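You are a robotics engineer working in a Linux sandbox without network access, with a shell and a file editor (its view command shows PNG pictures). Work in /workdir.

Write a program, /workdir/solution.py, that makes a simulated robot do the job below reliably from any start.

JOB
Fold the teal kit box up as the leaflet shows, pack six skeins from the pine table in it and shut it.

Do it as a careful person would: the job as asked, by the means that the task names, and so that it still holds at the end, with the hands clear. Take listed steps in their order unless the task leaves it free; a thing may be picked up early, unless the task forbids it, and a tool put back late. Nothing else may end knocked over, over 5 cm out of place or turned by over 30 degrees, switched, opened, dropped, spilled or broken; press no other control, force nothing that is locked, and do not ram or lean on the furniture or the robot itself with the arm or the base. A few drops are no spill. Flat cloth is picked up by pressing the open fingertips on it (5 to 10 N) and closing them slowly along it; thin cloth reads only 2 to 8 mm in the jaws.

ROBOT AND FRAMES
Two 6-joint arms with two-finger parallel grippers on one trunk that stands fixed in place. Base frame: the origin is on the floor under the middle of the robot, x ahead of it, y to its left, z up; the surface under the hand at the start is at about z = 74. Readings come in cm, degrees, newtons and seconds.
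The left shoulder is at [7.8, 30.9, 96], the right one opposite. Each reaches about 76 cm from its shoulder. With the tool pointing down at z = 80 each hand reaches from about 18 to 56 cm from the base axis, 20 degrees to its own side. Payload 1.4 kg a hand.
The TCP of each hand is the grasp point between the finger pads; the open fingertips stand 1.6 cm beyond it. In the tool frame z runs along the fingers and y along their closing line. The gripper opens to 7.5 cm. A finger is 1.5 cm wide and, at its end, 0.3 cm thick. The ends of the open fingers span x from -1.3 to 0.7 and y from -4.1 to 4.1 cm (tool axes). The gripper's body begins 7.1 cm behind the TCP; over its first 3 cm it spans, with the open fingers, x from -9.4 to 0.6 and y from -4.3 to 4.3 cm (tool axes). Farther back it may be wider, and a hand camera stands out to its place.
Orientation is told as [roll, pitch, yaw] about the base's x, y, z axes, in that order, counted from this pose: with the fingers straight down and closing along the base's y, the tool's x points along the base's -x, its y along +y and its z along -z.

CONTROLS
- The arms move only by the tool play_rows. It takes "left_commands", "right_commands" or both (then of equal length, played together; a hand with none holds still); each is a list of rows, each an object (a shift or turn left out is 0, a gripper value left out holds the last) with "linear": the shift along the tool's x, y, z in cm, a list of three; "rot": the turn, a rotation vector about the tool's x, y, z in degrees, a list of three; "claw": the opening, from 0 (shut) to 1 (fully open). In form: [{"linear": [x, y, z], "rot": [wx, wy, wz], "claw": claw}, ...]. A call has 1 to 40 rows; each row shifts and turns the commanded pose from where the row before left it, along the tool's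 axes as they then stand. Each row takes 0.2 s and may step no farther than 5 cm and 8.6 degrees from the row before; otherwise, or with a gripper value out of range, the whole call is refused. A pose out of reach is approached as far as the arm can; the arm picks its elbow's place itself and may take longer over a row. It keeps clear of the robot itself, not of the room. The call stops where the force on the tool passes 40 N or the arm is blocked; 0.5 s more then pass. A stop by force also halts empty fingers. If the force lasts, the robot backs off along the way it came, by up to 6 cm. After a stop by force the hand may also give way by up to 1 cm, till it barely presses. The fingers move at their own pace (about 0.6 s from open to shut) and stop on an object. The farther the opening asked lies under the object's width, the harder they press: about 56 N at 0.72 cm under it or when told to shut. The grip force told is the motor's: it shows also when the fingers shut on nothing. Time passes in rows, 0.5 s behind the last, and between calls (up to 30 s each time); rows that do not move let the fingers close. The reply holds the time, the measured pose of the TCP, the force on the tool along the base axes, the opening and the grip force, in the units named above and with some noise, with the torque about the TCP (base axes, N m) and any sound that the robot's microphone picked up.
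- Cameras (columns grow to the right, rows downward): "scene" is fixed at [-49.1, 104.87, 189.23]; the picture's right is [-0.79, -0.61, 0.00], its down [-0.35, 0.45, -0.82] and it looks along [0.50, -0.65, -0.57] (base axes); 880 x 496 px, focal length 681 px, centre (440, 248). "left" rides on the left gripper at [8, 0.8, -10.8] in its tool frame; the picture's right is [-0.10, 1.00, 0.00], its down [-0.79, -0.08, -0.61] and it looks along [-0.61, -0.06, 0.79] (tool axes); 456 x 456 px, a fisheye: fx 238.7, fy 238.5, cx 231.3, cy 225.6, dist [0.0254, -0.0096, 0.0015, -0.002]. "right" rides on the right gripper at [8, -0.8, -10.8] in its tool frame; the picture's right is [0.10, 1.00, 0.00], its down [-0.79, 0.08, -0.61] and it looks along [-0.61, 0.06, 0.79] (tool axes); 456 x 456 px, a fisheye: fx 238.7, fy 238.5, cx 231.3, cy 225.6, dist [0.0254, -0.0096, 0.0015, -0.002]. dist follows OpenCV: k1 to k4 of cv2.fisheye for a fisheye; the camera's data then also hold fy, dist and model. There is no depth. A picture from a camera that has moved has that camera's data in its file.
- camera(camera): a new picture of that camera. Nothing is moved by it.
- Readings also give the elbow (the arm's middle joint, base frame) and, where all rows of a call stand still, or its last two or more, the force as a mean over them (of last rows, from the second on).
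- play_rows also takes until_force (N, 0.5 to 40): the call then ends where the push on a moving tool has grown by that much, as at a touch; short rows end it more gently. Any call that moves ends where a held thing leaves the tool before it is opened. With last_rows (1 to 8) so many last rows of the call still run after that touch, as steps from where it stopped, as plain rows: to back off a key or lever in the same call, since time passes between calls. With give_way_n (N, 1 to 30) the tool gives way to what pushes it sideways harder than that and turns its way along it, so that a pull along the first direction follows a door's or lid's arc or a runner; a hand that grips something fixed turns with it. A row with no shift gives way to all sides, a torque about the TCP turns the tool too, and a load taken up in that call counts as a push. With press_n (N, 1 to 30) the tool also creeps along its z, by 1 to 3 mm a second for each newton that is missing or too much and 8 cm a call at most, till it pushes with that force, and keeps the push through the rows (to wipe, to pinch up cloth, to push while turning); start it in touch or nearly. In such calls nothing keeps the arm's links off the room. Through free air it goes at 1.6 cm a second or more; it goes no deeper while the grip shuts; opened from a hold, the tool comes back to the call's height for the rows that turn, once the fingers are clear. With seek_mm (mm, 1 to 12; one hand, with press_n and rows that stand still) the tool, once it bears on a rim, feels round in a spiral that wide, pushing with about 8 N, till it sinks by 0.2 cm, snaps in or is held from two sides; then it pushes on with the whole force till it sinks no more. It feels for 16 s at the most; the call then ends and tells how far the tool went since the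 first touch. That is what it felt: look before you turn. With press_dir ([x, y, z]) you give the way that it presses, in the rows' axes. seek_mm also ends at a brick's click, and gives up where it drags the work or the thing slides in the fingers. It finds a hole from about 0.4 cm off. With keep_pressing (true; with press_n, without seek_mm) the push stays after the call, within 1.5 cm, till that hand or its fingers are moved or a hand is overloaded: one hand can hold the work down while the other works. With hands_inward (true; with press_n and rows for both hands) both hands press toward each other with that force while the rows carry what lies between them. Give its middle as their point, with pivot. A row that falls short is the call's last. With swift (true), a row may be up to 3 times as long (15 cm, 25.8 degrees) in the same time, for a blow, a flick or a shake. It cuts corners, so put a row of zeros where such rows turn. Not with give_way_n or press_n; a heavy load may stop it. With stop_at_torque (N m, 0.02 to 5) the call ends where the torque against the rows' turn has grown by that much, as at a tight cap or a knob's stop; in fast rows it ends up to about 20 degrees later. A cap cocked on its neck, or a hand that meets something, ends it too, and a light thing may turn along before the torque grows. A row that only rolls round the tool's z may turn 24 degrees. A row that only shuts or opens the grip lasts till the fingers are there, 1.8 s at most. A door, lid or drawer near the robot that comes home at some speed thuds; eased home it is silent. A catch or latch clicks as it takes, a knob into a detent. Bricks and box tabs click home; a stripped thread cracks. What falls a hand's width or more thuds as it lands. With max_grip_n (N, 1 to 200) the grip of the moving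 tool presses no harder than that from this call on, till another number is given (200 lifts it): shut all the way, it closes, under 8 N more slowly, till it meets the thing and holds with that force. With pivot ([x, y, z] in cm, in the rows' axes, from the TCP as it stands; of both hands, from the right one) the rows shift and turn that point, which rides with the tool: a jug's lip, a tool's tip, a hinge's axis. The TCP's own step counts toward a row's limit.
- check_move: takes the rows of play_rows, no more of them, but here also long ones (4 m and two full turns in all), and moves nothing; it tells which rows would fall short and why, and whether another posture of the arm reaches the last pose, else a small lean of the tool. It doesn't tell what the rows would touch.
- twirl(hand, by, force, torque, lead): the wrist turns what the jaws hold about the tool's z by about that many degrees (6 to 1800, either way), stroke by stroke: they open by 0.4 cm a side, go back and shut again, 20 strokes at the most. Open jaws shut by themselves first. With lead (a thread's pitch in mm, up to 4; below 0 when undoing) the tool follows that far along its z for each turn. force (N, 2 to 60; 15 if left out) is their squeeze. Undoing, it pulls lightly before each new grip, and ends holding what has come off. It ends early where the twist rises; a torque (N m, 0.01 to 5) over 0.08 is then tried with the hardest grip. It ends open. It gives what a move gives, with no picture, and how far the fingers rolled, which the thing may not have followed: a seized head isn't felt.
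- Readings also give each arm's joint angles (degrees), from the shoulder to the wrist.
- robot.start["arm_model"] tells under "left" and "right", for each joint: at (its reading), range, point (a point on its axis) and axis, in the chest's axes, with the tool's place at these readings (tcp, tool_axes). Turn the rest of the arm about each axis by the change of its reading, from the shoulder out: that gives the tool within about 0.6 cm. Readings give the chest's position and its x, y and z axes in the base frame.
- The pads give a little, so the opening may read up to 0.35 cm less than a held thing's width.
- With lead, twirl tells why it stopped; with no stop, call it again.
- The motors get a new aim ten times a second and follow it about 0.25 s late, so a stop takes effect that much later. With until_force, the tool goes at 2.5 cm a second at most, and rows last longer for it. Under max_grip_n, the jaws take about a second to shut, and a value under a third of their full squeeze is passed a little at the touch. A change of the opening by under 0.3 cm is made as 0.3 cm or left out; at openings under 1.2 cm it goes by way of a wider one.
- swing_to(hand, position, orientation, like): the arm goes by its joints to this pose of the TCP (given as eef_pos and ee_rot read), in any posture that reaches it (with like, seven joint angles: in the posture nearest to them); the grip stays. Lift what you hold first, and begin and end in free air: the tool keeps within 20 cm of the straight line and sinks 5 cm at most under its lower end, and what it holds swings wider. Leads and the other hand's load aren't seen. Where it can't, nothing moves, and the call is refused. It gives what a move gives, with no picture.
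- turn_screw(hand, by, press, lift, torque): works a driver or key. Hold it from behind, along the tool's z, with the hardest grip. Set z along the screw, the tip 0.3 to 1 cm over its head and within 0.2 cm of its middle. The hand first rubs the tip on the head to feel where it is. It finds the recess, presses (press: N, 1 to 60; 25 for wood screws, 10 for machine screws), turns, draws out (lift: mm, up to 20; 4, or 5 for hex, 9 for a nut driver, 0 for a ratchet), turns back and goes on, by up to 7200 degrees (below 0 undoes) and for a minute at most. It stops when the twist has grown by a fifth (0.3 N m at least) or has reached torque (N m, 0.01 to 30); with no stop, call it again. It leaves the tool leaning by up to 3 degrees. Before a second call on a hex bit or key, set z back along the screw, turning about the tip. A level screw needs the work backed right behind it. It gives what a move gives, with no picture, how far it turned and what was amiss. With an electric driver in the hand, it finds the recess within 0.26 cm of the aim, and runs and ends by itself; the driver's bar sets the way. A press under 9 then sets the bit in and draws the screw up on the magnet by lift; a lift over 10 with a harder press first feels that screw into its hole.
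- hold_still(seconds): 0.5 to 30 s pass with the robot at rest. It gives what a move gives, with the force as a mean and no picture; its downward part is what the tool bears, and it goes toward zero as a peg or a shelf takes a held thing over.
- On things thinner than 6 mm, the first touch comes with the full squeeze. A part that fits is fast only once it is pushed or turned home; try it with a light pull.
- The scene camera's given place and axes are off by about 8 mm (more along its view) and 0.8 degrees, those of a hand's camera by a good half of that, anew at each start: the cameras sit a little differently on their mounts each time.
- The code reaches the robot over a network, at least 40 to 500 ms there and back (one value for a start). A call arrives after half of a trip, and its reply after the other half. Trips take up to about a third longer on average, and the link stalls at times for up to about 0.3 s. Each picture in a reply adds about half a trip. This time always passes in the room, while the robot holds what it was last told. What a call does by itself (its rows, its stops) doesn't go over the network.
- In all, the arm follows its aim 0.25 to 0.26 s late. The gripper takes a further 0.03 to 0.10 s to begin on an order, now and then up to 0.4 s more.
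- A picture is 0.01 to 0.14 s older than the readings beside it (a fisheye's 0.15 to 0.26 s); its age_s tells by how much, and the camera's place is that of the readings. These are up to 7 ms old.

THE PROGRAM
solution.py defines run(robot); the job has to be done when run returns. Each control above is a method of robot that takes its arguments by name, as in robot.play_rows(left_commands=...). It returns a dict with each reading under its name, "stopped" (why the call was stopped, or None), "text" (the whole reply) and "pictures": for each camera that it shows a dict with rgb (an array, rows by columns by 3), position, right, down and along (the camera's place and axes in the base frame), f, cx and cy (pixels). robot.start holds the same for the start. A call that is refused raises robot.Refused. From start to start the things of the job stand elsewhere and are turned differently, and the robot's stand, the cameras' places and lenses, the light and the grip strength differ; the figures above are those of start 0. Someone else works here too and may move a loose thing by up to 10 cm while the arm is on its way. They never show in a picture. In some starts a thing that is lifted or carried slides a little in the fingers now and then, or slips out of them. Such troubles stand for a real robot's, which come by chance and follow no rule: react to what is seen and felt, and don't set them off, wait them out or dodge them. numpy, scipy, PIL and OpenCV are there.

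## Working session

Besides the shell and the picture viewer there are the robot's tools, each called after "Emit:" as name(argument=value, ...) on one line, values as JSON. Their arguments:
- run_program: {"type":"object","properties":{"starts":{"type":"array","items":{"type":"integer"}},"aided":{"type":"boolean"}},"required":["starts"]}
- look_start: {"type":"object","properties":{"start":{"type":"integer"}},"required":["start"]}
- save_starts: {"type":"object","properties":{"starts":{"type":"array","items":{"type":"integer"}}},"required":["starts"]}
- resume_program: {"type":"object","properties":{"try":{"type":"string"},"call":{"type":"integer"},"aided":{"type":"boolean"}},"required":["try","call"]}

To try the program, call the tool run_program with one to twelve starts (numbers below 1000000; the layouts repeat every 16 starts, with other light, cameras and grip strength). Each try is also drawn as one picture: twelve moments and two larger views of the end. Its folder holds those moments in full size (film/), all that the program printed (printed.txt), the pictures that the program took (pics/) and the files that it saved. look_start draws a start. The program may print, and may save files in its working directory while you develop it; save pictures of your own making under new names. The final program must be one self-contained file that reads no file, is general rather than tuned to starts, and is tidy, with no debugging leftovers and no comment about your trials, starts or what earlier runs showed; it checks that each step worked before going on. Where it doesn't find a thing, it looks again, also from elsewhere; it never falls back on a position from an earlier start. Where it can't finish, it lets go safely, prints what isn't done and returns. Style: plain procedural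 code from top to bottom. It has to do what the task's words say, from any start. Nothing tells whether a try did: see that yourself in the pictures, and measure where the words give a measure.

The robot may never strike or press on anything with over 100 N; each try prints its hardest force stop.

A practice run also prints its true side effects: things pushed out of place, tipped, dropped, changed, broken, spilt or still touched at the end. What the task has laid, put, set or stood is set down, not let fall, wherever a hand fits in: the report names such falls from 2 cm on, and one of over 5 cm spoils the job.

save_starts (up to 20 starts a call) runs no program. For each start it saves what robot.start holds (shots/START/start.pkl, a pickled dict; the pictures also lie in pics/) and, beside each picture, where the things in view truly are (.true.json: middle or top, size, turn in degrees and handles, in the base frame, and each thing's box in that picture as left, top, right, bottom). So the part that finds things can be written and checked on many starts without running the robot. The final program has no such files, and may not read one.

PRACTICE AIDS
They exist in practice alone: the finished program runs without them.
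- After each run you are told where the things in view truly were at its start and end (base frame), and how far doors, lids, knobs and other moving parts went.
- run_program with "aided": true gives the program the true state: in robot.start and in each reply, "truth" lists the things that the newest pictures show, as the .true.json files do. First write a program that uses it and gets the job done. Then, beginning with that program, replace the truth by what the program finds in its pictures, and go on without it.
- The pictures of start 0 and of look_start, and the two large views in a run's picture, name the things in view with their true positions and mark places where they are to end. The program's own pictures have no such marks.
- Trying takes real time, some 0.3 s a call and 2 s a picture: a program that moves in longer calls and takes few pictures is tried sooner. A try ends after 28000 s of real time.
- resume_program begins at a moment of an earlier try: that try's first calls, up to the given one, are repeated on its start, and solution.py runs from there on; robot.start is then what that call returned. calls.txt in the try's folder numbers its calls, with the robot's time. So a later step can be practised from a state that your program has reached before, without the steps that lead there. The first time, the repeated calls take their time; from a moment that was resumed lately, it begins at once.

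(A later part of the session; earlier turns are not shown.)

```bash
cd /workdir; cat src/e_seeing.py src/f_space.py src/g_walls.py src/z_run.py
```

```text
# ------------------------------------------------------------------ looking

CALIBRATION_VIEWS = [((-1, 6, 20), (-90, 6, 0)), ((5, -3, 18), (-90, 40, 0)), ((9, 2, 16), (-90, 15, -30)), ((-4, 4, 16), (0, 0, -135)),
                     ((2, 0, 10), (-125, 25, 98)), ((0, 3, 14), (-90, 38, 90)), ((0, 12, 16), (-90, 8, 90))]
SKEIN_VIEWS = [((-4, 23, 19), (0, 0, 0)), ((11, 17, 17), (-15, 12, 0)), ((-7, 20, 17), (0, -10, 35)), ((6, 6, 18), (-30, 15, 0))]


def photo(s):
    return S.robot.camera(camera=HAND[s])['pictures'][HAND[s]]


def picture(s):
    """A new picture from a hand that has come to rest, and the true frame of its camera."""
    for _ in range(4):
        view = make_view(photo(s))
        if np.linalg.norm((read_pose(S.reply, s) @ S.lens[s] - view.pose)[:3, 3]) < .15:
            break
        wait(.5)
    return view, true_pose(s) @ S.hand[s].mount @ S.lens[s]


def sound(fit):
    return fit.matched >= 25 and fit.share > .5 and fit.astray < .05 and fit.spread[:2].max() < .35


def find_box(view, camera, doubt, spans, panels=None):
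    """Fit the box to a picture, near where it was or else anywhere around; S.box follows if it is found."""
    for wide in (False, True):
        box = S.box @ search_box(view, inv(S.box) @ camera, S.angles, 18, 48) if wide else S.box
        fit = fit_card(view, inv(box) @ camera, S.angles, doubt, spans, panels=panels)
        if sound(fit):
            S.box = box @ fit.box
            return fit
    return None


def fit_hands(sights):
    """Set the errors of both arms and the box's place from sights of the flat blank; gives how far the worst sight is off."""
    def misses(v):
        rows = []
        for s, error in zip(HAND, v[3:].reshape(2, 15)):
            def pose(q):
                return frame(p=error[6:9]) @ chain(s, q + error[:6])[0]

            for sight in sights[s]:
                E = inv(pose(sight.joints) @ nudge(error[9:])) @ on_table(*v[:3]) @ sight.camera @ inv(S.lens[s])
                rows.append(np.r_[E[:3, 3] / .1, rotvec(E[:3, :3]) / .22])
            ahead = np.array([0, 15, 100, 65, 90, 0])
            rows += [error[:6] / [.6, .6, .8, 2.5, 2, 3], error[9:] / [.4, .4, .4, .25, .25, .25],
                     np.r_[(pose(ahead) - chain(s, ahead)[0])[:3, 3] / .4, error[6:9] / 2]]
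        return np.concatenate(rows)

    best = least_squares(misses, np.r_[S.box[:2, 3], heading_of(S.box), np.zeros(30)], max_nfev=8)
    S.box = on_table(*best.x[:3])
    for s, error in zip(HAND, best.x[3:].reshape(2, 15)):
        S.hand[s].offset, S.hand[s].shift, S.hand[s].mount = error[:6], error[6:9], nudge(error[9:])
        start_afresh(s)
    return np.abs(best.fun).max() * .1


def map_table(sights):
    """Set S.room: how far each point of MAP is from the table's edges and from what stands on it, skeins apart."""
    votes = np.zeros(MAP.shape[:2])
    for sight in sights:
        bare = cv2.morphologyEx(np.uint8(sight.view.wood | sight.view.card | sight.view.red), cv2.MORPH_CLOSE, np.ones((5, 5)))
        votes += lookup(bare, pixels(sight.view, S.box @ sight.camera, MAP))
    free = cv2.morphologyEx((votes >= np.maximum(1, .35 * cv2.dilate(votes, np.ones((13, 13))))).astype(np.uint8), cv2.MORPH_OPEN, np.ones((9, 9)))
    parts = label(free)[0]
    S.room = distance_transform_edt(binary_fill_holes(parts == np.bincount(parts[free > 0]).argmax())) * MAP_STEP


def calibrate():
    """Look at the flat blank from several sides, to learn where it lies and how far off the arms' readings are."""
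    for _ in range(3):
        sights = {s: [] for s in HAND}
        for s in HAND:
            for point, turn in CALIBRATION_VIEWS:
                travel(s, waypoint(s, stance(*turn), point, OPEN, axes=MIDDLE))
                view, camera = picture(s)
                fit = find_box(view, camera, (.01, .01, 2, 4), (30, 20, 12, 8, 5, 3, 2.5, 2.5))
                if fit:
                    sights[s].append(SimpleNamespace(view=view, camera=fit.camera, joints=true_joints(s) - S.hand[s].offset))
            home(s)
        if min(map(len, sights.values())) >= 5 and fit_hands(sights) < .8:
            return map_table(sights[1] + sights[-1])
    raise GiveUp('the flat box was not found')


def look(s, *free):
    """Bring the box's place and the named creases up to date from a hand's picture; tells whether that worked."""
    view, camera = picture(s)
    loose = [k for crease in free for k in carried_by(crease)]
    if not find_box(view, camera, (1.5, 4, .1, .2), (14, 9, 6, 4, 2.5), [k for k in INDEX.values() if k not in loose]):
        return False
    eye, angles = inv(S.box) @ camera, dict(S.angles)
    for crease in free:
        tries = np.arange(-51, 130, 3.)
        scores = [agreement(view, eye, {**angles, crease: a}) - abs(a - angles.get(crease, 0)) / 60 for a in tries]
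        angles[crease] = tries[np.argmax(scores)]
    fit = fit_card(view, eye, angles, (.3, 1, .1, .2), (4, 3, 2.5), free)
    if not sound(fit) or any(unsure > 3 for unsure in fit.unsure.values()):
        return False
    S.box, S.angles = S.box @ fit.box, fit.angles
    return True


BOX_VIEWS = [((0, 8, 18), (-90, 6, 0)), ((-4, 10, 18), (-90, 5, 55)), ((4, 10, 17), (-90, 12, -25)), ((-6, 2, 17), (0, 0, 0))]


def inspect(s, *free):
    """Look at the box from above with one hand, from one place after another if need be; the other hand has to be away."""
    for point, turn in BOX_VIEWS * 2:
        travel(s, waypoint(s, stance(*turn), point, OPEN, axes=on_table(np.clip(S.box[0, 3], 34, 42), np.clip(S.box[1, 3], -6, 8))))
        if look(s, *free):
            return
    raise GiveUp('the box could not be made out')


def loose_skeins(view, camera):
    """The skeins in a picture that lie on the pine table."""
    return [p for p in skeins_in(view, camera) if on_map(S.room, [p])[0] > .5 and np.linalg.norm(p - camera[:3, 3]) < 55]


def find_skeins(count):
    """The places of `count` skeins on the pine table, the nearest to the robot first."""
    for _ in range(2):
        found = []
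        for point, turn in SKEIN_VIEWS:
            for s in HAND:
                travel(s, waypoint(s, stance(*turn), point, OPEN, axes=MIDDLE))
                found += [p for p in loose_skeins(*picture(s)) if all(np.linalg.norm(p - known) > 3.5 for known in found)]
                home(s)
            if len(found) >= count:
                break
        if len(found) == count:
            return sorted(found, key=lambda p: p[0])
    raise GiveUp(f'{len(found)} skeins were found instead of {count}')


# ------------------------------------------------------------------ trying and trying again

def back_off():
    """Let go gently, take the hands straight up and then aside."""
    for s in HAND:
        start_afresh(s)
        rise(s, 0, min(OPEN, opening(s) + 1.2))
    for s in sorted(HAND, key=lambda s: -S.hand[s].goal.pose[2, 3]):
        rise(s, 17)
        home(s)


def let_go(s, height=10, gap=None):
    rise(s, height, gap)
    home(s)


def work(what, action, check, tries=3):
    """Do a step till its check, which looks at the outcome, finds it done."""
    for _ in range(tries):
        try:
            action()
        except Mishap:
            back_off()
        if check():
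            return
    raise GiveUp(what)


# ------------------------------------------------------------------ skeins

SKEIN_GRIP = 14


def over_skein(s, place, height, gap):
    """The waypoint that has the jaws round a skein at `place` if height is 0.

    Near the robot the hand stands upright, to keep its camera off the robot's body; far out it leans as much as it must.
    """
    def leaning(lean, z):
        out, far = (place - S.arm[s].point[0]) * [1, s, 0], np.clip((lean - 20) / 12, 0, 1)
        turn = rot(Z * np.degrees(np.arctan2(out[1], out[0])) * far)
        point = place * [1, s, 0] + turn @ [.35 - .5 * far * z, 0, TABLE + 1.3 + z]
        return waypoint(s, turn @ stance(0, lean), point, gap, axes=np.eye(4))

    lean = np.clip(2.5 * (place[0] - 27), -6, 20)
    while lean < 48 and joints_at(s, leaning(lean, 0).pose)[2] < STRAIGHTEST + 12:
        lean += 2
    return leaning(lean, height)


def take_skein(s, place):
    """Pick up the skein that lies at or near this place."""
    for _ in range(3):
        travel(s, over_skein(s, place, 7, OPEN))
        seen = min(loose_skeins(*picture(s)), key=lambda p: np.linalg.norm(p - place), default=None)
        if seen is None or np.linalg.norm(seen - place) > 12:
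            break
        moved, place = np.linalg.norm(seen - place), seen
        if moved < 2:
            go(s, over_skein(s, place, 3, OPEN), over_skein(s, place, 0, OPEN), speed=8)
            settle(s, .3)
            grip(s, 0, SKEIN_GRIP)
            if opening(s) > 2:
                return go(s, over_skein(s, place, 3.3, 0), speed=10, carrying=True)
            break
    raise Mishap('no skein in the jaws')


def release_skein(s, gap):
    if opening(s) < 2:
        raise Mishap('the skein has slipped')
    grip(s, gap)
    rise(s, 9)


# ------------------------------------------------------------------ making room

def working_place():
    """A place straight before the robot where the blank is clear of other things and leaves a strip of table on its left."""
    def drawback(y):
        box = on_table(40, y)
        around = on_map(S.room, apply(box, EDGES.point[EDGES.point[:, 0] > 0])).min()
        strip = on_map(S.room, apply(box, [(x, 24, 0) for x in range(-10, 9, 2)])).min()
        return 3 * max(0, 3 - around) + max(0, 3.2 - strip) + .03 * abs(y)

    return on_table(40, min(np.arange(-5, 7.1, .5), key=drawback))


def first_side():
    """The side wall that is handier to fold where the blank lies."""
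    return min(HAND, key=lambda s: abs(apply(S.box, Y * 15 * s)[0] - 38) + 2 * s)


def hindrance(points, goal):
    """By how much skeins at these points would be in the way of the blank as it goes to its goal, or of the hands there."""
    swept = np.concatenate([apply(blend(S.box, goal, share), EDGES.point[::2]) for share in np.linspace(0, 1, 6)])
    clear = np.linalg.norm(points[:, None, :2] - swept[:, :2], axis=2).min(1)
    x, y, _ = apply(inv(goal), points).T
    lanes = np.interp(x, [-16, -10, 6, 12], [21, 23, 23, 20]) - np.abs(y)
    x, y, _ = apply(inv(S.box), points).T
    first_lane = np.minimum(np.interp(x, [-8, -4, 6, 11], [0, 22.5, 22.5, 0]) - np.abs(y), y * first_side())
    return sum(np.maximum(0, v) for v in (3.6 - clear, lanes, first_lane, 18.5 - np.abs(points[:, 1])))


def parking_spot(s, others, goal):
    """The best free spot on a hand's side for a skein."""
    spots = np.array([(x, s * y, TABLE) for x in np.arange(25, 56, .5) for y in np.arange(16, 38, .5)])
    apart = np.linalg.norm(spots[:, None] - np.array(others), axis=2).min(1)
    cost = (hindrance(spots, goal) + np.maximum(0, .6 - np.minimum(.6, (np.abs(apply(inv(goal), spots)[:, 1]) - 23)))
            + 3 * np.maximum(0, 3.2 - on_map(S.room, spots)) + np.maximum(0, 2.5 - on_map(S.room, spots + 6 * X))
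            + 3 * np.maximum(0, 6.6 - apart) + .02 * np.abs(spots[:, 0] - 30) + .01 * np.abs(spots[:, 1]))
    return spots[cost.argmin()]


def make_room(goal):
    """Set aside the skeins that are in the way or hard to reach, the nearest first."""
    def troublesome(place):
        return hindrance(place[None], goal)[0] > .6 or place[0] > 57

    def side_of(place):
        return 1 if apply(inv(S.box), place)[1] > 0 else -1

    def clear():
        for k, place in enumerate(S.skeins):
            if troublesome(place):
                s = side_of(place)
                take_skein(s, place)
                S.skeins[k] = parking_spot(s, S.skeins[:k] + S.skeins[k + 1:], goal)
                go(s, over_skein(s, S.skeins[k], 3.6, 0), carrying=True)
                go(s, over_skein(s, S.skeins[k], -.05, 0), speed=6, carrying=True)
                release_skein(s, OPEN)
                home(s)

    def check():
        S.skeins = find_skeins(6)
        return not any(map(troublesome, S.skeins))

    if not check():
        work('the skeins could not be set aside', clear, check, 4)


def confirm_place(s):
    """Look from where a hand hovers; a box that is no longer where the step was planned for ends the try."""
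    planned = S.box
    if look(s) and (np.linalg.norm((S.box - planned)[:2, 3]) > 1.5 or abs(heading_of(inv(planned) @ S.box)) > 4):
        raise Mishap('the box has been moved')


def shift_box(s, goal):
    """Take the box by an upright side wall and slide it to its goal."""
    def at_wall(height, gap, box=None):
        return waypoint(s, stance(0, 10), [1, 9.7, height], gap, axes=box)

    def slide():
        travel(s, at_wall(10, 5))
        confirm_place(s)
        go(s, at_wall(2.4, 5), speed=10)
        go(s, at_wall(2.4, .8), speed=5)
        grip(s, 0, 25)
        go(s, at_wall(2.4, 0, goal), speed=6)
        S.box = goal
        let_go(s, 10, 3)

    def there():
        return np.linalg.norm((S.box - goal)[:2, 3]) < 1.5 and abs(heading_of(S.box)) < 3

    def check():
        inspect(s)
        home(s)
        return there()

    if not there():
        work('the box could not be slid into place', slide, check)


# ------------------------------------------------------------------ sides and ears

def hold_floor(s, x, y, force, turn=(-90, 30, 90)):
    """Hold the box down with shut fingertips on its floor."""
    def at(z, down=0.):
        return waypoint(s, stance(*turn), [x, y, z], push=-down * Z)

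    travel(s, at(11))
    confirm_place(s)
    go(s, at(4))
    go(s, at(1), at(-.1, 3), at(-.1, force), speed=8)


def bend_side(s):
    """Lift a side wall by its edge, get a finger under it and bend it over till it will spring back upright."""
    def tip(y, z, lean=40, push=(0, 0)):
        return waypoint(s, stance(-90, lean, 90), [0, y, z], OPEN, 1, (0, *push))

    def on_wall(angle, radius, inward, onward):
        return tip(9.65 + radius * cosd(angle), radius * sind(angle) - .3, 40,
                   (-inward * cosd(angle) - onward * sind(angle), onward * cosd(angle) - inward * sind(angle)))

    def at_edge(angle, push):
        return tip(9.35 + 4.7 * cosd(angle), 4.7 * sind(angle) - .42, 8, push)

    now = S.angles.get(('side', s), 0)
    hold_floor(-s, 0, 4, 22)
    if now < 4:
        travel(s, tip(15.5, 9, 8))
        confirm_place(s)
        go(s, tip(15.5, 1.5, 8))
        go(s, tip(15.2, -.4, 8, (0, -2)), at_edge(0, (-2, -2)), at_edge(0, (-9, -1)), speed=5)
        go(s, at_edge(5, (-10, 2.5)), at_edge(24, (-10, 2.5)), speed=8)
        go(s, at_edge(10, (-4, 1)), tip(15.5, .5, 20))
    elif now < 30:
        travel(s, tip(15.5, 9))
    if now < 30:
        go(s, tip(15.5, 0))
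        go(s, tip(15.2, -.4, 40, (0, -1.5)), tip(13.3, -.4, 40, (-4, -1)), speed=5)
        go(s, on_wall(20, 4.3, 4, 3.5), on_wall(35, 4.1, 3, 4), on_wall(50, 3.7, 2, 4), speed=8)
        now = 65
    else:
        travel(s, tip(12.5 + 4.7 * cosd(now), 10))
        go(s, tip(12 + 4.7 * cosd(now), 3.7 * sind(now) - .3))
    go(s, *[on_wall(angle, 3.7, 0, 4) for angle in np.linspace(now, 132, 6)], on_wall(140, 3.7, 0, 8), speed=8)
    force = 8
    while fingertip(s)[2] > S.depth[s] + .06 and force < 24:
        force += np.clip(5 * (fingertip(s)[2] - S.depth[s]), .8, 3)
        go(s, on_wall(153, 3.7, 0, force), speed=5)
    wait(7)
    S.depth[s] = fingertip(s)[2]
    go(s, *[on_wall(angle, 3.7, 0, 0) for angle in (140, 120, 70)], tip(13, 9, 20), speed=10)
    let_go(-s)


def fold_side(s):
    def check():
        S.angles['side', s] = 88
        inspect(s, ('side', s), ('front ear', s), ('back ear', s))
        home(s)
        short = 89.5 - S.angles['side', s]
        if short < 20:
            S.depth[s] -= .09 * short
        else:
            S.depth[s] = 1.3
        return short < 2.2

    S.depth[s] = 1.3
    work(f'the {HAND[s]} side is not up', lambda: bend_side(s), check, 4)


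def at_ear(s, end, angle, gap=0., height=2.5, radius=3.2, finger=0, off=0.):
    """The waypoint with the jaws across an ear, the front one if `end` is -1 and the back one if it is 1."""
    along = np.array([end * cosd(angle), -sind(angle), 0])
    point = [end * 6.55, 9.75, height] + radius * along + off * np.array([end * sind(angle), cosd(angle), 0])
    return waypoint(s, stance(spin=angle - 180 if end < 0 else -angle), point, gap, finger)


def twist_ear(s, end, first, top):
    """Pinch an ear, turn it in beyond its place and ease it back."""
    go(s, at_ear(s, end, first, .6), speed=5)
    grip(s)
    go(s, *[at_ear(s, end, angle) for angle in np.linspace(first, top, 11)], speed=8)
    wait(6)
    go(s, *[at_ear(s, end, angle) for angle in np.linspace(top, .59 * top, 5)], speed=8)
    rise(s, 9, 3)


def bend_front_ear(s):
    """The wrist can't turn all the way with the ear, so one finger first sweeps it part of the way."""
    def outside(angle, gap, height=2.5, off=1.7):
        point = [-6.55 - 4 * cosd(angle) - off * sind(angle), 9.75 - 4 * sind(angle) + off * cosd(angle), height]
        return waypoint(s, stance(spin=-140), point, gap, -1)

    now = S.angles.get(('front ear', s), 0)
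    hold_floor(-s, 4.5, 4, 15)
    if now < 30:
        travel(s, outside(now, OPEN, 9))
        go(s, outside(now, OPEN))
        go(s, outside(now / 2, 5, off=.3), outside(20, 3, off=.2), speed=5)
    else:
        now = max(now, 40)
        travel(s, at_ear(s, -1, now, 4, 9))
        go(s, at_ear(s, -1, now, 4))
    twist_ear(s, -1, max(now, 40), S.top)
    let_go(-s)


def fold_ear(s, name, bend):
    def check():
        S.angles[name, s] = 88
        inspect(s, (name, s))
        home(s)
        S.top = min(S.top + 1.6 * (89 - S.angles[name, s]), 162) if S.angles[name, s] > 70 else S.top
        return S.angles[name, s] > 85.5

    S.top = 151
    work(f'the {HAND[s]} {name} is not folded in', lambda: bend(s), check)


# ------------------------------------------------------------------ the job

def begin(robot):
    S.robot, S.reply, S.clicks = robot, robot.start, 0
    S.arm = {s: arm_model(robot.start, s) for s in HAND}
    S.straight = {s: chain(s, np.array([0, 0, 90, 0, 90, 0])) for s in HAND}
    S.hand = {s: SimpleNamespace(offset=np.zeros(6), shift=np.zeros(3), mount=np.eye(4), way=np.zeros(6), goal=SimpleNamespace(gap=OPEN))
              for s in HAND}
    S.lens = {s: inv(read_pose(robot.start, s)) @ make_view(robot.start['pictures'][HAND[s]]).pose for s in HAND}
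    S.box, S.angles, S.depth = MIDDLE, {}, {}
    for s in HAND:
        start_afresh(s)


def get_ready():
    for s in HAND:
        home(s)
    calibrate()
    S.place = working_place()
    make_room(S.place)


def fold_sides():
    s = first_side()
    fold_side(s)
    shift_box(s, S.place)
    fold_side(-s)


def fold_front_ears():
    for s in HAND:
        fold_ear(s, 'front ear', bend_front_ear)


STEPS = [(get_ready, 'making room'), (fold_sides, 'the sides'), (fold_front_ears, 'the front ears')]


def run(robot):
    begin(robot)
    for k, (step, _) in enumerate(STEPS):
        try:
            step()
        except (GiveUp, Mishap, robot.Refused) as reason:
            print(f'Stopped: {reason}. Not done: ' + ', '.join(name for _, name in STEPS[k:]) + '.')
            back_off()
            return
```

```bash
cd /workdir; cat src/c_vision.py src/dev.py
```

```text
# ------------------------------------------------------------------ pictures

def make_view(picture):
    """A picture with what the searches need of it: how teal it is, and where it shows card, wood, skeins or other things."""
    rgb = cv2.GaussianBlur(picture['rgb'].astype(np.float32), (0, 0), .6)
    red, green, blue = np.moveaxis(rgb, -1, 0)
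    level = rgb.mean(-1) + 12
    teal = (green + blue) / 2 - red
    card = (green - red > .27 * level) & (blue - green < .45 * teal + 4) & (blue > red - 2)
    wood = (red - blue > .4 * level) & (green - blue > .35 * (red - blue)) & (red > .95 * green)
    other = cv2.morphologyEx((~card & ~wood).astype(np.uint8), cv2.MORPH_OPEN, cv2.getStructuringElement(cv2.MORPH_ELLIPSE, (11, 11)))
    axes = np.array([picture['right'], picture['down'], picture['along']]).T
    return SimpleNamespace(teal=teal, level=level, card=card, wood=wood, other=cv2.dilate(other, np.ones((3, 3))) > 0,
                           red=red - green > .75 * level, pink=(red - green > .6 * level) & (blue - green > .08 * level),
                           pose=frame(Rotation.from_matrix(axes).as_matrix(), picture['position']), dist=picture['dist'],
                           focal=np.array([picture['f'], picture['fy']]), centre=np.array([picture['cx'], picture['cy']]))


def distortion(view, angle):
    return 1 + sum(k * angle ** (2 * n + 2) for n, k in enumerate(view.dist))


def pixels(view, camera, points):
    """Where a camera with this frame shows the points."""
    p = apply(inv(camera), points)
    off = np.hypot(p[..., 0], p[..., 1]) + 1e-9
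    angle = np.minimum(np.arctan2(off, p[..., 2]), 1.5)
    return p[..., :2] * (angle * distortion(view, angle) / off)[..., None] * view.focal + view.centre


def rays(view, camera, uv):
    xy = (uv - view.centre) / view.focal
    angle = bent = np.linalg.norm(xy, axis=-1) + 1e-9
    for _ in range(5):
        angle = bent / distortion(view, angle)
    return np.concatenate([xy * (np.sin(angle) / bent)[..., None], np.cos(angle)[..., None]], -1) @ camera[:3, :3].T


def lookup(image, uv, order=0, outside=0):
    return map_coordinates(image, [uv[..., 1], uv[..., 0]], order=order, cval=outside)


def expected_edges(view, camera, angles, panels=None):
    """The points where a camera (in box axes) should see a teal face end, with their pixels and the way out in the picture."""
    pick = slice(None) if panels is None else np.isin(EDGES.panel, panels)
    panel, point, cut = EDGES.panel[pick], EDGES.point[pick].copy(), EDGES.cut[pick]
    frames, eye = panel_frames(angles), camera[:3, 3]
    out, up = placed(frames, panel, EDGES.normal[pick], 0), frames[panel, :3, 2]
    top = np.sum((eye - placed(frames, panel, point)) * up, 1) > CARD / 2
    point[:, 2] = CARD * top
    place = placed(frames, panel, point)
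    far = np.linalg.norm(place - eye, axis=1)
    across = unit(np.cross(np.cross(out, up), place - eye))
    across *= np.sign(np.sum(across * out, 1))[:, None]
    cut_width = np.maximum(np.sum(across * up, 1) * np.where(top, -CARD, CARD), 0)
    pixel = far / view.focal[0]
    hidden = card_distance(frames, eye, place - .1 * out, panel) < far - .3
    backed = np.isfinite(card_distance(frames, eye, place + across * (cut_width + 2.5 * pixel)[:, None], panel))
    uv = pixels(view, camera, place)
    along = unit(pixels(view, camera, place + .05 * np.cross(out, up)) - uv)
    way = np.column_stack([along[:, 1], -along[:, 0]])
    way *= np.sign(np.sum((pixels(view, camera, place + .05 * across) - uv) * way, 1))[:, None]
    use = ~hidden & (~backed | cut & (cut_width > .7 * pixel)) & np.all((uv > 4) & (uv < len(view.teal) - 5), 1)
    return SimpleNamespace(panel=panel[use], point=point[use], uv=uv[use], way=way[use], backed=backed[use])


def find_edges(view, edges, span):
    """How far out from each expected point the teal ends, within span pixels, and how clearly (0 for not at all, up to 1)."""
    steps = np.arange(-span - 3, span + 3.1, .5)
    uv = edges.uv[:, None] + edges.way[:, None] * steps[:, None]
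    teal = lookup(view.teal, uv, 1)
    fall = teal[:, 4:-8] - teal[:, 8:-4]
    clear = fall / np.maximum(teal[:, 1:-11], 12) * lookup(view.card, uv[:, 1:-11])
    clear *= ~lookup(view.other, uv[:, 12:], outside=1) & (edges.backed[:, None] | ~lookup(view.card, uv[:, 12:]))
    peak = np.pad((fall[:, 1:-1] >= fall[:, :-2]) & (fall[:, 1:-1] > fall[:, 2:]), ((0, 0), (1, 1)))
    clear = np.clip(clear * peak / np.where(edges.backed, .5, .9)[:, None], 0, 1)
    best = np.argmax(clear / (1 + (steps[6:-6] / span) ** 2), 1)
    rows = np.arange(len(best))
    before, at, after = (fall[rows, np.clip(best + k, 0, fall.shape[1] - 1)] for k in (-1, 0, 1))
    return steps[best + 6] + .25 * (before - after) / np.minimum(before - 2 * at + after, -1e-6), clear[rows, best]


def face_pixels(view, camera, angles):
    return pixels(view, camera, placed(panel_frames(angles), FACES.panel, FACES.point))


def fit_card(view, camera, angles, doubt, spans, free=(), panels=None):
    """Fit the card to a picture.

    camera is the first guess of the camera in box axes, angles that of the creases, of which the free ones may change.
    doubt tells how far off the guess may be: the box by a shift and a turn, then the camera by a shift and a turn.
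    """
    prior = np.r_[doubt[0], doubt[0], doubt[1], [doubt[2]] * 3, [doubt[3]] * 3, [10.] * len(free)]

    def unpack(v):
        box = frame(rot(Z * v[2]), [v[0], v[1], 0])
        return box, inv(box) @ camera @ nudge(v[3:9]), {**angles, **{n: angles.get(n, 0) + d for n, d in zip(free, v[9:])}}

    def offsets(v):
        _, eye, creases = unpack(v)
        uv = pixels(view, eye, placed(panel_frames(creases), edges.panel, edges.point))
        return np.sum((uv - edges.uv) * edges.way, 1)

    v = np.zeros(len(prior))
    for span in spans:
        edges = expected_edges(view, *unpack(v)[1:], panels)
        found, clear = find_edges(view, edges, span)
        slopes = np.column_stack([offsets(v + step) * 100 for step in np.eye(len(v)) / 100])
        weight, change = (clear > .35) * clear * np.where(edges.backed, .4, 1) / max(1, span / 4) ** 2, np.zeros(len(v))
        for width in span * np.array([1, .6, .4, .3, .25]):
            share = weight / (1 + ((found - slopes @ change) / width) ** 2) ** 2
            firmness = slopes.T @ (slopes * share[:, None]) + np.diag(prior ** -2.)
            change = np.linalg.solve(firmness, slopes.T @ (share * found) - v / prior ** 2)
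        v = v + change
    box, eye, creases = unpack(v)
    matched = (clear > .35) & (np.abs(found - slopes @ change) < 1.2)
    seen = ~lookup(view.other, edges.uv + 3 * edges.way) & ~lookup(view.other, edges.uv - 3 * edges.way)
    spread = np.sqrt(np.diag(np.linalg.inv(firmness)))
    faces = face_pixels(view, eye, creases)[slice(None) if panels is None else np.isin(FACES.panel, panels)]
    return SimpleNamespace(box=box, camera=eye, angles=creases, matched=matched.sum(), share=(matched & seen).sum() / max(seen.sum(), 1),
                           astray=lookup(view.wood, faces).sum() / max(lookup(view.card, faces).sum(), 1),
                           spread=spread[:3], unsure=dict(zip(free, spread[9:])))


def search_box(view, camera, angles, shift, turn):
    """The move of the box along the table, within these bounds, that best puts card on teal and its surroundings on wood."""
    frames, eye = panel_frames(angles), camera[:3, 3]
    inside = placed(frames, FACES.panel, FACES.point)[::2]
    grid = np.array([(x, y, 0) for x in np.arange(-24, 36, 2.) for y in np.arange(-22, 23, 2.)])
    clear = np.isinf(card_distance(frames, eye, grid))
    near = np.linalg.norm(grid[:, None, :2] - inside[:, :2], axis=2).min(1) < 5
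    points, signs = np.r_[inside, grid[clear & near]], np.r_[np.ones(len(inside)), -np.ones(np.sum(clear & near))]
    evidence = view.card.astype(np.float32) - view.wood
    best = np.zeros(3)
    for reach, step, swing, stride in ((shift, 1.5, turn, 6), (1.5, .5, 6, 2)):
        shifts = best[:2] + np.mgrid[-reach:reach + .01:step, -reach:reach + .01:step].reshape(2, -1).T
        tries = []
        for angle in best[2] + np.arange(-swing, swing + 1, stride):
            moved = (points @ rot(Z * angle).T)[None] + np.pad(shifts, ((0, 0), (0, 1)))[:, None]
            scores = lookup(evidence, pixels(view, camera, moved)) @ signs
            tries.append((scores.max(), *shifts[scores.argmax()], angle))
        best = np.array(max(tries)[1:])
    return frame(rot(Z * best[2]), [best[0], best[1], 0])


def agreement(view, camera, angles):
    """How well the card, with the creases at these angles, agrees with a picture: by its edges, and by not covering wood."""
    edges = expected_edges(view, camera, angles)
    seen = ~lookup(view.other, edges.uv)
    return np.sum((find_edges(view, edges, 2)[1] - .3)[seen]) - lookup(view.wood, face_pixels(view, camera, angles)).sum()


MAP_STEP = .25
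MAP = np.moveaxis(np.mgrid[10:90:MAP_STEP, -60:50:MAP_STEP, TABLE:TABLE + 1], 0, -1)[:, :, 0]
SKEIN_RADIUS, SKEIN_HEIGHT = 2.4, 2.7


def on_map(image, points):
    """The values of a map of the table at these points."""
    return lookup(image, (np.asarray(points)[..., 1::-1] - MAP[0, 0, 1::-1]) / MAP_STEP, 1)


def skeins_in(view, camera, floor=0.):
    """The middles of the skeins that a picture shows whole, if they lie at this height over the table."""
    uv = pixels(view, camera, MAP + Z * (floor + SKEIN_HEIGHT / 2))
    wool = (lookup(view.red.astype(np.float32), uv, 1) > .5).astype(np.uint8)
    for outline in cv2.findContours(wool, cv2.RETR_EXTERNAL, cv2.CHAIN_APPROX_SIMPLE)[0]:
        single = cv2.minEnclosingCircle(outline)[1] * MAP_STEP < 1.8 * SKEIN_RADIUS
        cv2.fillPoly(wool, [cv2.convexHull(outline) if single else outline], 1)
    pink, depth, found = lookup(view.pink, uv), distance_transform_edt(wool) * MAP_STEP, []
    while depth.max() > .85 * SKEIN_RADIUS:
        radius = depth.max()
        off = np.linalg.norm(MAP - MAP[np.unravel_index(depth.argmax(), depth.shape)], axis=-1)
        core = np.maximum(depth - radius + .5, 0) * (off < SKEIN_RADIUS)
        if radius < 1.35 * SKEIN_RADIUS and pink[off < SKEIN_RADIUS].mean() > .35:
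            found.append(np.tensordot(core, MAP, 2) / core.sum())
        depth[off < 1.5 * SKEIN_RADIUS] = 0
    return found




# ================================================================== DEV ONLY
import pickle, sys, glob, traceback
DEV = SimpleNamespace(calls=0, shots=[], ang={}, box=None, skeins=[], quiet=0, seen={}, n=0, track=[])
NAMES = {'front wall': 'front', 'wall top': 'rim', 'inner wall': 'inner', 'back wall': 'back', 'lid': 'lid', 'lid flap': 'flap'}
for _s in HAND:
    NAMES.update({HAND[_s] + ' side': ('side', _s), HAND[_s] + ' front ear': ('front ear', _s), HAND[_s] + ' back ear': ('back ear', _s), HAND[_s] + ' lid wing': ('wing', _s)})
def short(n): return n if isinstance(n, str) else {'side': 's', 'front ear': 'fe', 'back ear': 'be', 'wing': 'w'}[n[0]] + 'RL'[n[1] > 0]
def fmt(v, d=1): return ','.join(f'{x:.{d}f}' for x in np.ravel(v))
def log(*a):
    with open('log.txt', 'a') as f: print(*a, file=f)
def truth(r):
    DEV.seen = {}
    for t in r.get('truth', []):
        if t['name'] == 'teal kit box': DEV.box = t['centre'] + [t['yaw'] + 90, t['tilt']]
        elif t['name'][13:] in NAMES: DEV.seen[NAMES[t['name'][13:]]] = t['now']
    sk = [t['centre'] + [t['tilt']] for t in r.get('truth', []) if t['name'] == 'skein']
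    DEV.skeins = sk
    for t in r.get('truth', []):
        for n, d in (('lid', 11.1), ('lid flap', 19.4)):
            if t['name'] == 'teal kit box ' + n and 'back' not in DEV.seen and DEV.box and DEV.box[4] < 3:
                p = apply(inv(on_table(DEV.box[0], DEV.box[1], DEV.box[3])), t['centre'])
                c = apply(panel_frames({**DEV.ang, **DEV.seen, 'back': 0})[INDEX[NAMES[n]]], [6.9 + d, 0, .125])
                DEV.seen['back'] = np.degrees(np.angle(complex(p[0] - 6.9, p[2] - .125) / complex(c[0] - 6.9, c[2] - .125)))
    DEV.changed = {n: a for n, a in DEV.seen.items() if abs(a - DEV.ang.get(n, 0)) > .7}
    DEV.ang.update(DEV.changed)
def felt(s):
    h = S.hand[s]; q = joints_for(s, read_pose(S.reply, s)); give = joints_for(s, h.sent) - q - SAG
    T, pts, axs = chain(s, q); J = np.cross(axs, apply(T @ TIP, Y * h.goal.side) - pts) / 100
    return S.box[:3, :3].T @ np.linalg.lstsq(np.degrees(J / STIFF[:, None]) / DRAG[:, None], give / DRAG - np.clip(h.way, -1, 1) * .7, rcond=None)[0] * [1, s, 1]
def where():
    st = [f for f in traceback.extract_stack()[:-1] if f.name not in ('call', 'play', 'move', 'go', 'w_call', 'w_play', 'picture', 'w_picture', '<lambda>', 'w_look', 'where', '<listcomp>', '<dictcomp>')]
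    return '<'.join(f'{f.name}:{f.lineno}' if i < 1 or st[-1].name in ('travel', 'rise', 'wait', 'grip', 'settle') else f.name for i, f in enumerate(st[::-1][:2]))
def state(hands):
    out = []
    for s in hands:
        h = S.hand[s]; e = S.box[:3, :3].T @ (true_pose(s) @ TIP - h.goal.pose)[:3, 3] * [1, s, 1]
        out.append(f'{"RL"[s > 0]} {fmt(fingertip(s), 2)} e{fmt(e)} F{fmt(felt(s), 0)} o{opening(s):.1f}')
    return ' '.join(out)
def tstate():
    b = DEV.box and fmt(DEV.box)
    out = ('' if b == getattr(DEV, 'lastbox', 0) else f'box {b} ') + ' '.join(f'{short(n)}={a:.0f}' for n, a in DEV.changed.items())
    DEV.lastbox = b
    return out
_call = call
def w_call(control, **a):
    r = _call(control, **a); DEV.calls += 1; truth(r)
    extra = [l for l in r['text'].split('\n') if l and not l.startswith(('time', 'left_', 'right_', 'chest', 'left joints', 'right joints', 'stops so'))]
    if control == 'swing_to': pass
    elif control != 'camera':
        hands = [s for s in HAND if HAND[s] + '_commands' in a] or [s for s in HAND if S.hand[s].goal.pose[2, 3] < 89] or HAND
        log(DEV.calls, where(), state(hands), '|', tstate())
        for s in hands: h = S.hand[s]; DEV.track.append(dict(s=s, at=where(), want=h.joints.copy(), got=true_joints(s), read=joints_for(s, read_pose(r, s)), sent=joints_for(s, h.sent), way=h.way.copy(), push=h.goal.push, stop=r['stopped']))
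    elif DEV.changed: log(DEV.calls, 'camera |', tstate())
    if extra: log('   TEXT', extra)
    return r
call = w_call
def photo(s):
    r = S.robot.camera(camera=HAND[s]); DEV.calls += 1; truth(r); DEV.pic = r['pictures'][HAND[s]]
    if DEV.changed: log(DEV.calls, 'camera |', tstate())
    return DEV.pic
_picture = picture
def w_picture(s):
    view, camera = _picture(s)
    DEV.shots.append(dict(s=s, call=DEV.calls, at=where(), pic=DEV.pic, camera=camera, box=S.box, angles=dict(S.angles), tbox=DEV.box, ang={**DEV.ang, **DEV.seen}, skeins=DEV.skeins))
    return view, camera
picture = w_picture
_look = look
def w_look(s, *free):
    ok = _look(s, *free); DEV.shots[-1].update(after=S.box, angles_after=dict(S.angles), free=free)
    log(f'   LOOK#{len(DEV.shots) - 1}', 'RL'[s > 0], where(), ok, fmt([*S.box[:2, 3], heading_of(S.box)]), 'true', DEV.box and fmt(DEV.box),
        *[f'{short(n)}={S.angles.get(n, 0):.1f}({DEV.seen.get(n, DEV.ang.get(n, 0)):.1f}{"" if n in DEV.seen else "?"})' for n in free], f'fit {DEV.fit.matched}/{DEV.fit.share:.2f}/{DEV.fit.astray:.2f}/{DEV.fit.spread[:2].max():.2f}')
    return ok
look = w_look
_fit_card = fit_card
def fit_card(*a, **k):
    DEV.fit = _fit_card(*a, **k); return DEV.fit
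_back_off = back_off
def back_off():
    log('   BACKOFF', repr(sys.exc_info()[1])); _back_off()
_find_skeins = find_skeins
def find_skeins(n):
    f = _find_skeins(n); log('   SKEINS', *[fmt(p[:2]) for p in f]); return f
_fit_hands = fit_hands
def fit_hands(sights):
    w = _fit_hands(sights); log('   CAL', [len(v) for v in sights.values()], f'{w:.2f}', fmt([*S.box[:2, 3], heading_of(S.box)]), *[fmt(np.r_[h.offset, h.shift]) for h in S.hand.values()]); return w
_joints_at = joints_at
def joints_at(s, pose):
    q = _joints_at(s, pose); D = inv(frame(p=S.hand[s].shift) @ chain(s, q)[0] @ TIP) @ pose
    if sys._getframe(1).f_code.co_name == 'command_for' and (np.linalg.norm(D[:3, 3]) > .2 or np.linalg.norm(rotvec(D[:3, :3])) > 3) and DEV.n != DEV.calls:
        DEV.n = DEV.calls; log('   LIMIT', 'RL'[s > 0], fmt(q - S.hand[s].offset, 0), fmt([np.linalg.norm(D[:3, 3]), np.linalg.norm(rotvec(D[:3, :3]))]))
    return q
def plain(v):
    return v
def mark(tag):
    log('MARK', tag, 'call', DEV.calls, 'time', S.reply['time'], '|', ' '.join(f'{short(n)}={a:.0f}' for n, a in DEV.ang.items() if abs(a) > .7))
    pickle.dump((tag, {k: v for k, v in vars(S).items() if k != 'robot'} | {'reply': {k: v for k, v in S.reply.items() if k != 'pictures'}},
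                 {k: v for k, v in vars(DEV).items() if k not in ('shots', 'fit', 'pic', 'track')}), open(f'state_{tag}.pkl', 'wb'))
def run(robot):
    steps = [f for f, _ in STEPS]; names = [f.__name__ for f in steps]; first = 0
    if robot.start['time'] > 0:
        r = robot.start
        for f in sorted(glob.glob('/workdir/runs/*/state_*.pkl'))[::-1]:
            try: d = pickle.load(open(f, 'rb'))
            except Exception: continue
            if isinstance(d, tuple) and abs(d[1]['reply']['time'] - r['time']) < 1.5 and all(np.allclose(d[1]['reply'][h + '_eef_pos'], r[h + '_eef_pos'], atol=.05) for h in HAND.values()):
                vars(S).update(d[1]); vars(DEV).update(d[2]); S.robot = robot; log('resumed', f); first = names.index(d[0]) + 1; break
        else: return log('NO STATE')
    else:
        begin(robot); truth(robot.start)
    try:
        for f in steps[first:names.index(UNTIL) + 1 if UNTIL else None]:
            f(); mark(f.__name__)
        log('FINISHED')
    except (GiveUp, Mishap, robot.Refused) as e:
        log('GAVE UP', repr(e)); print('GAVE UP', repr(e))
    finally:
        pickle.dump(DEV.shots, open('shots.pkl', 'wb')); pickle.dump(DEV.track, open('track.pkl', 'wb'))
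```

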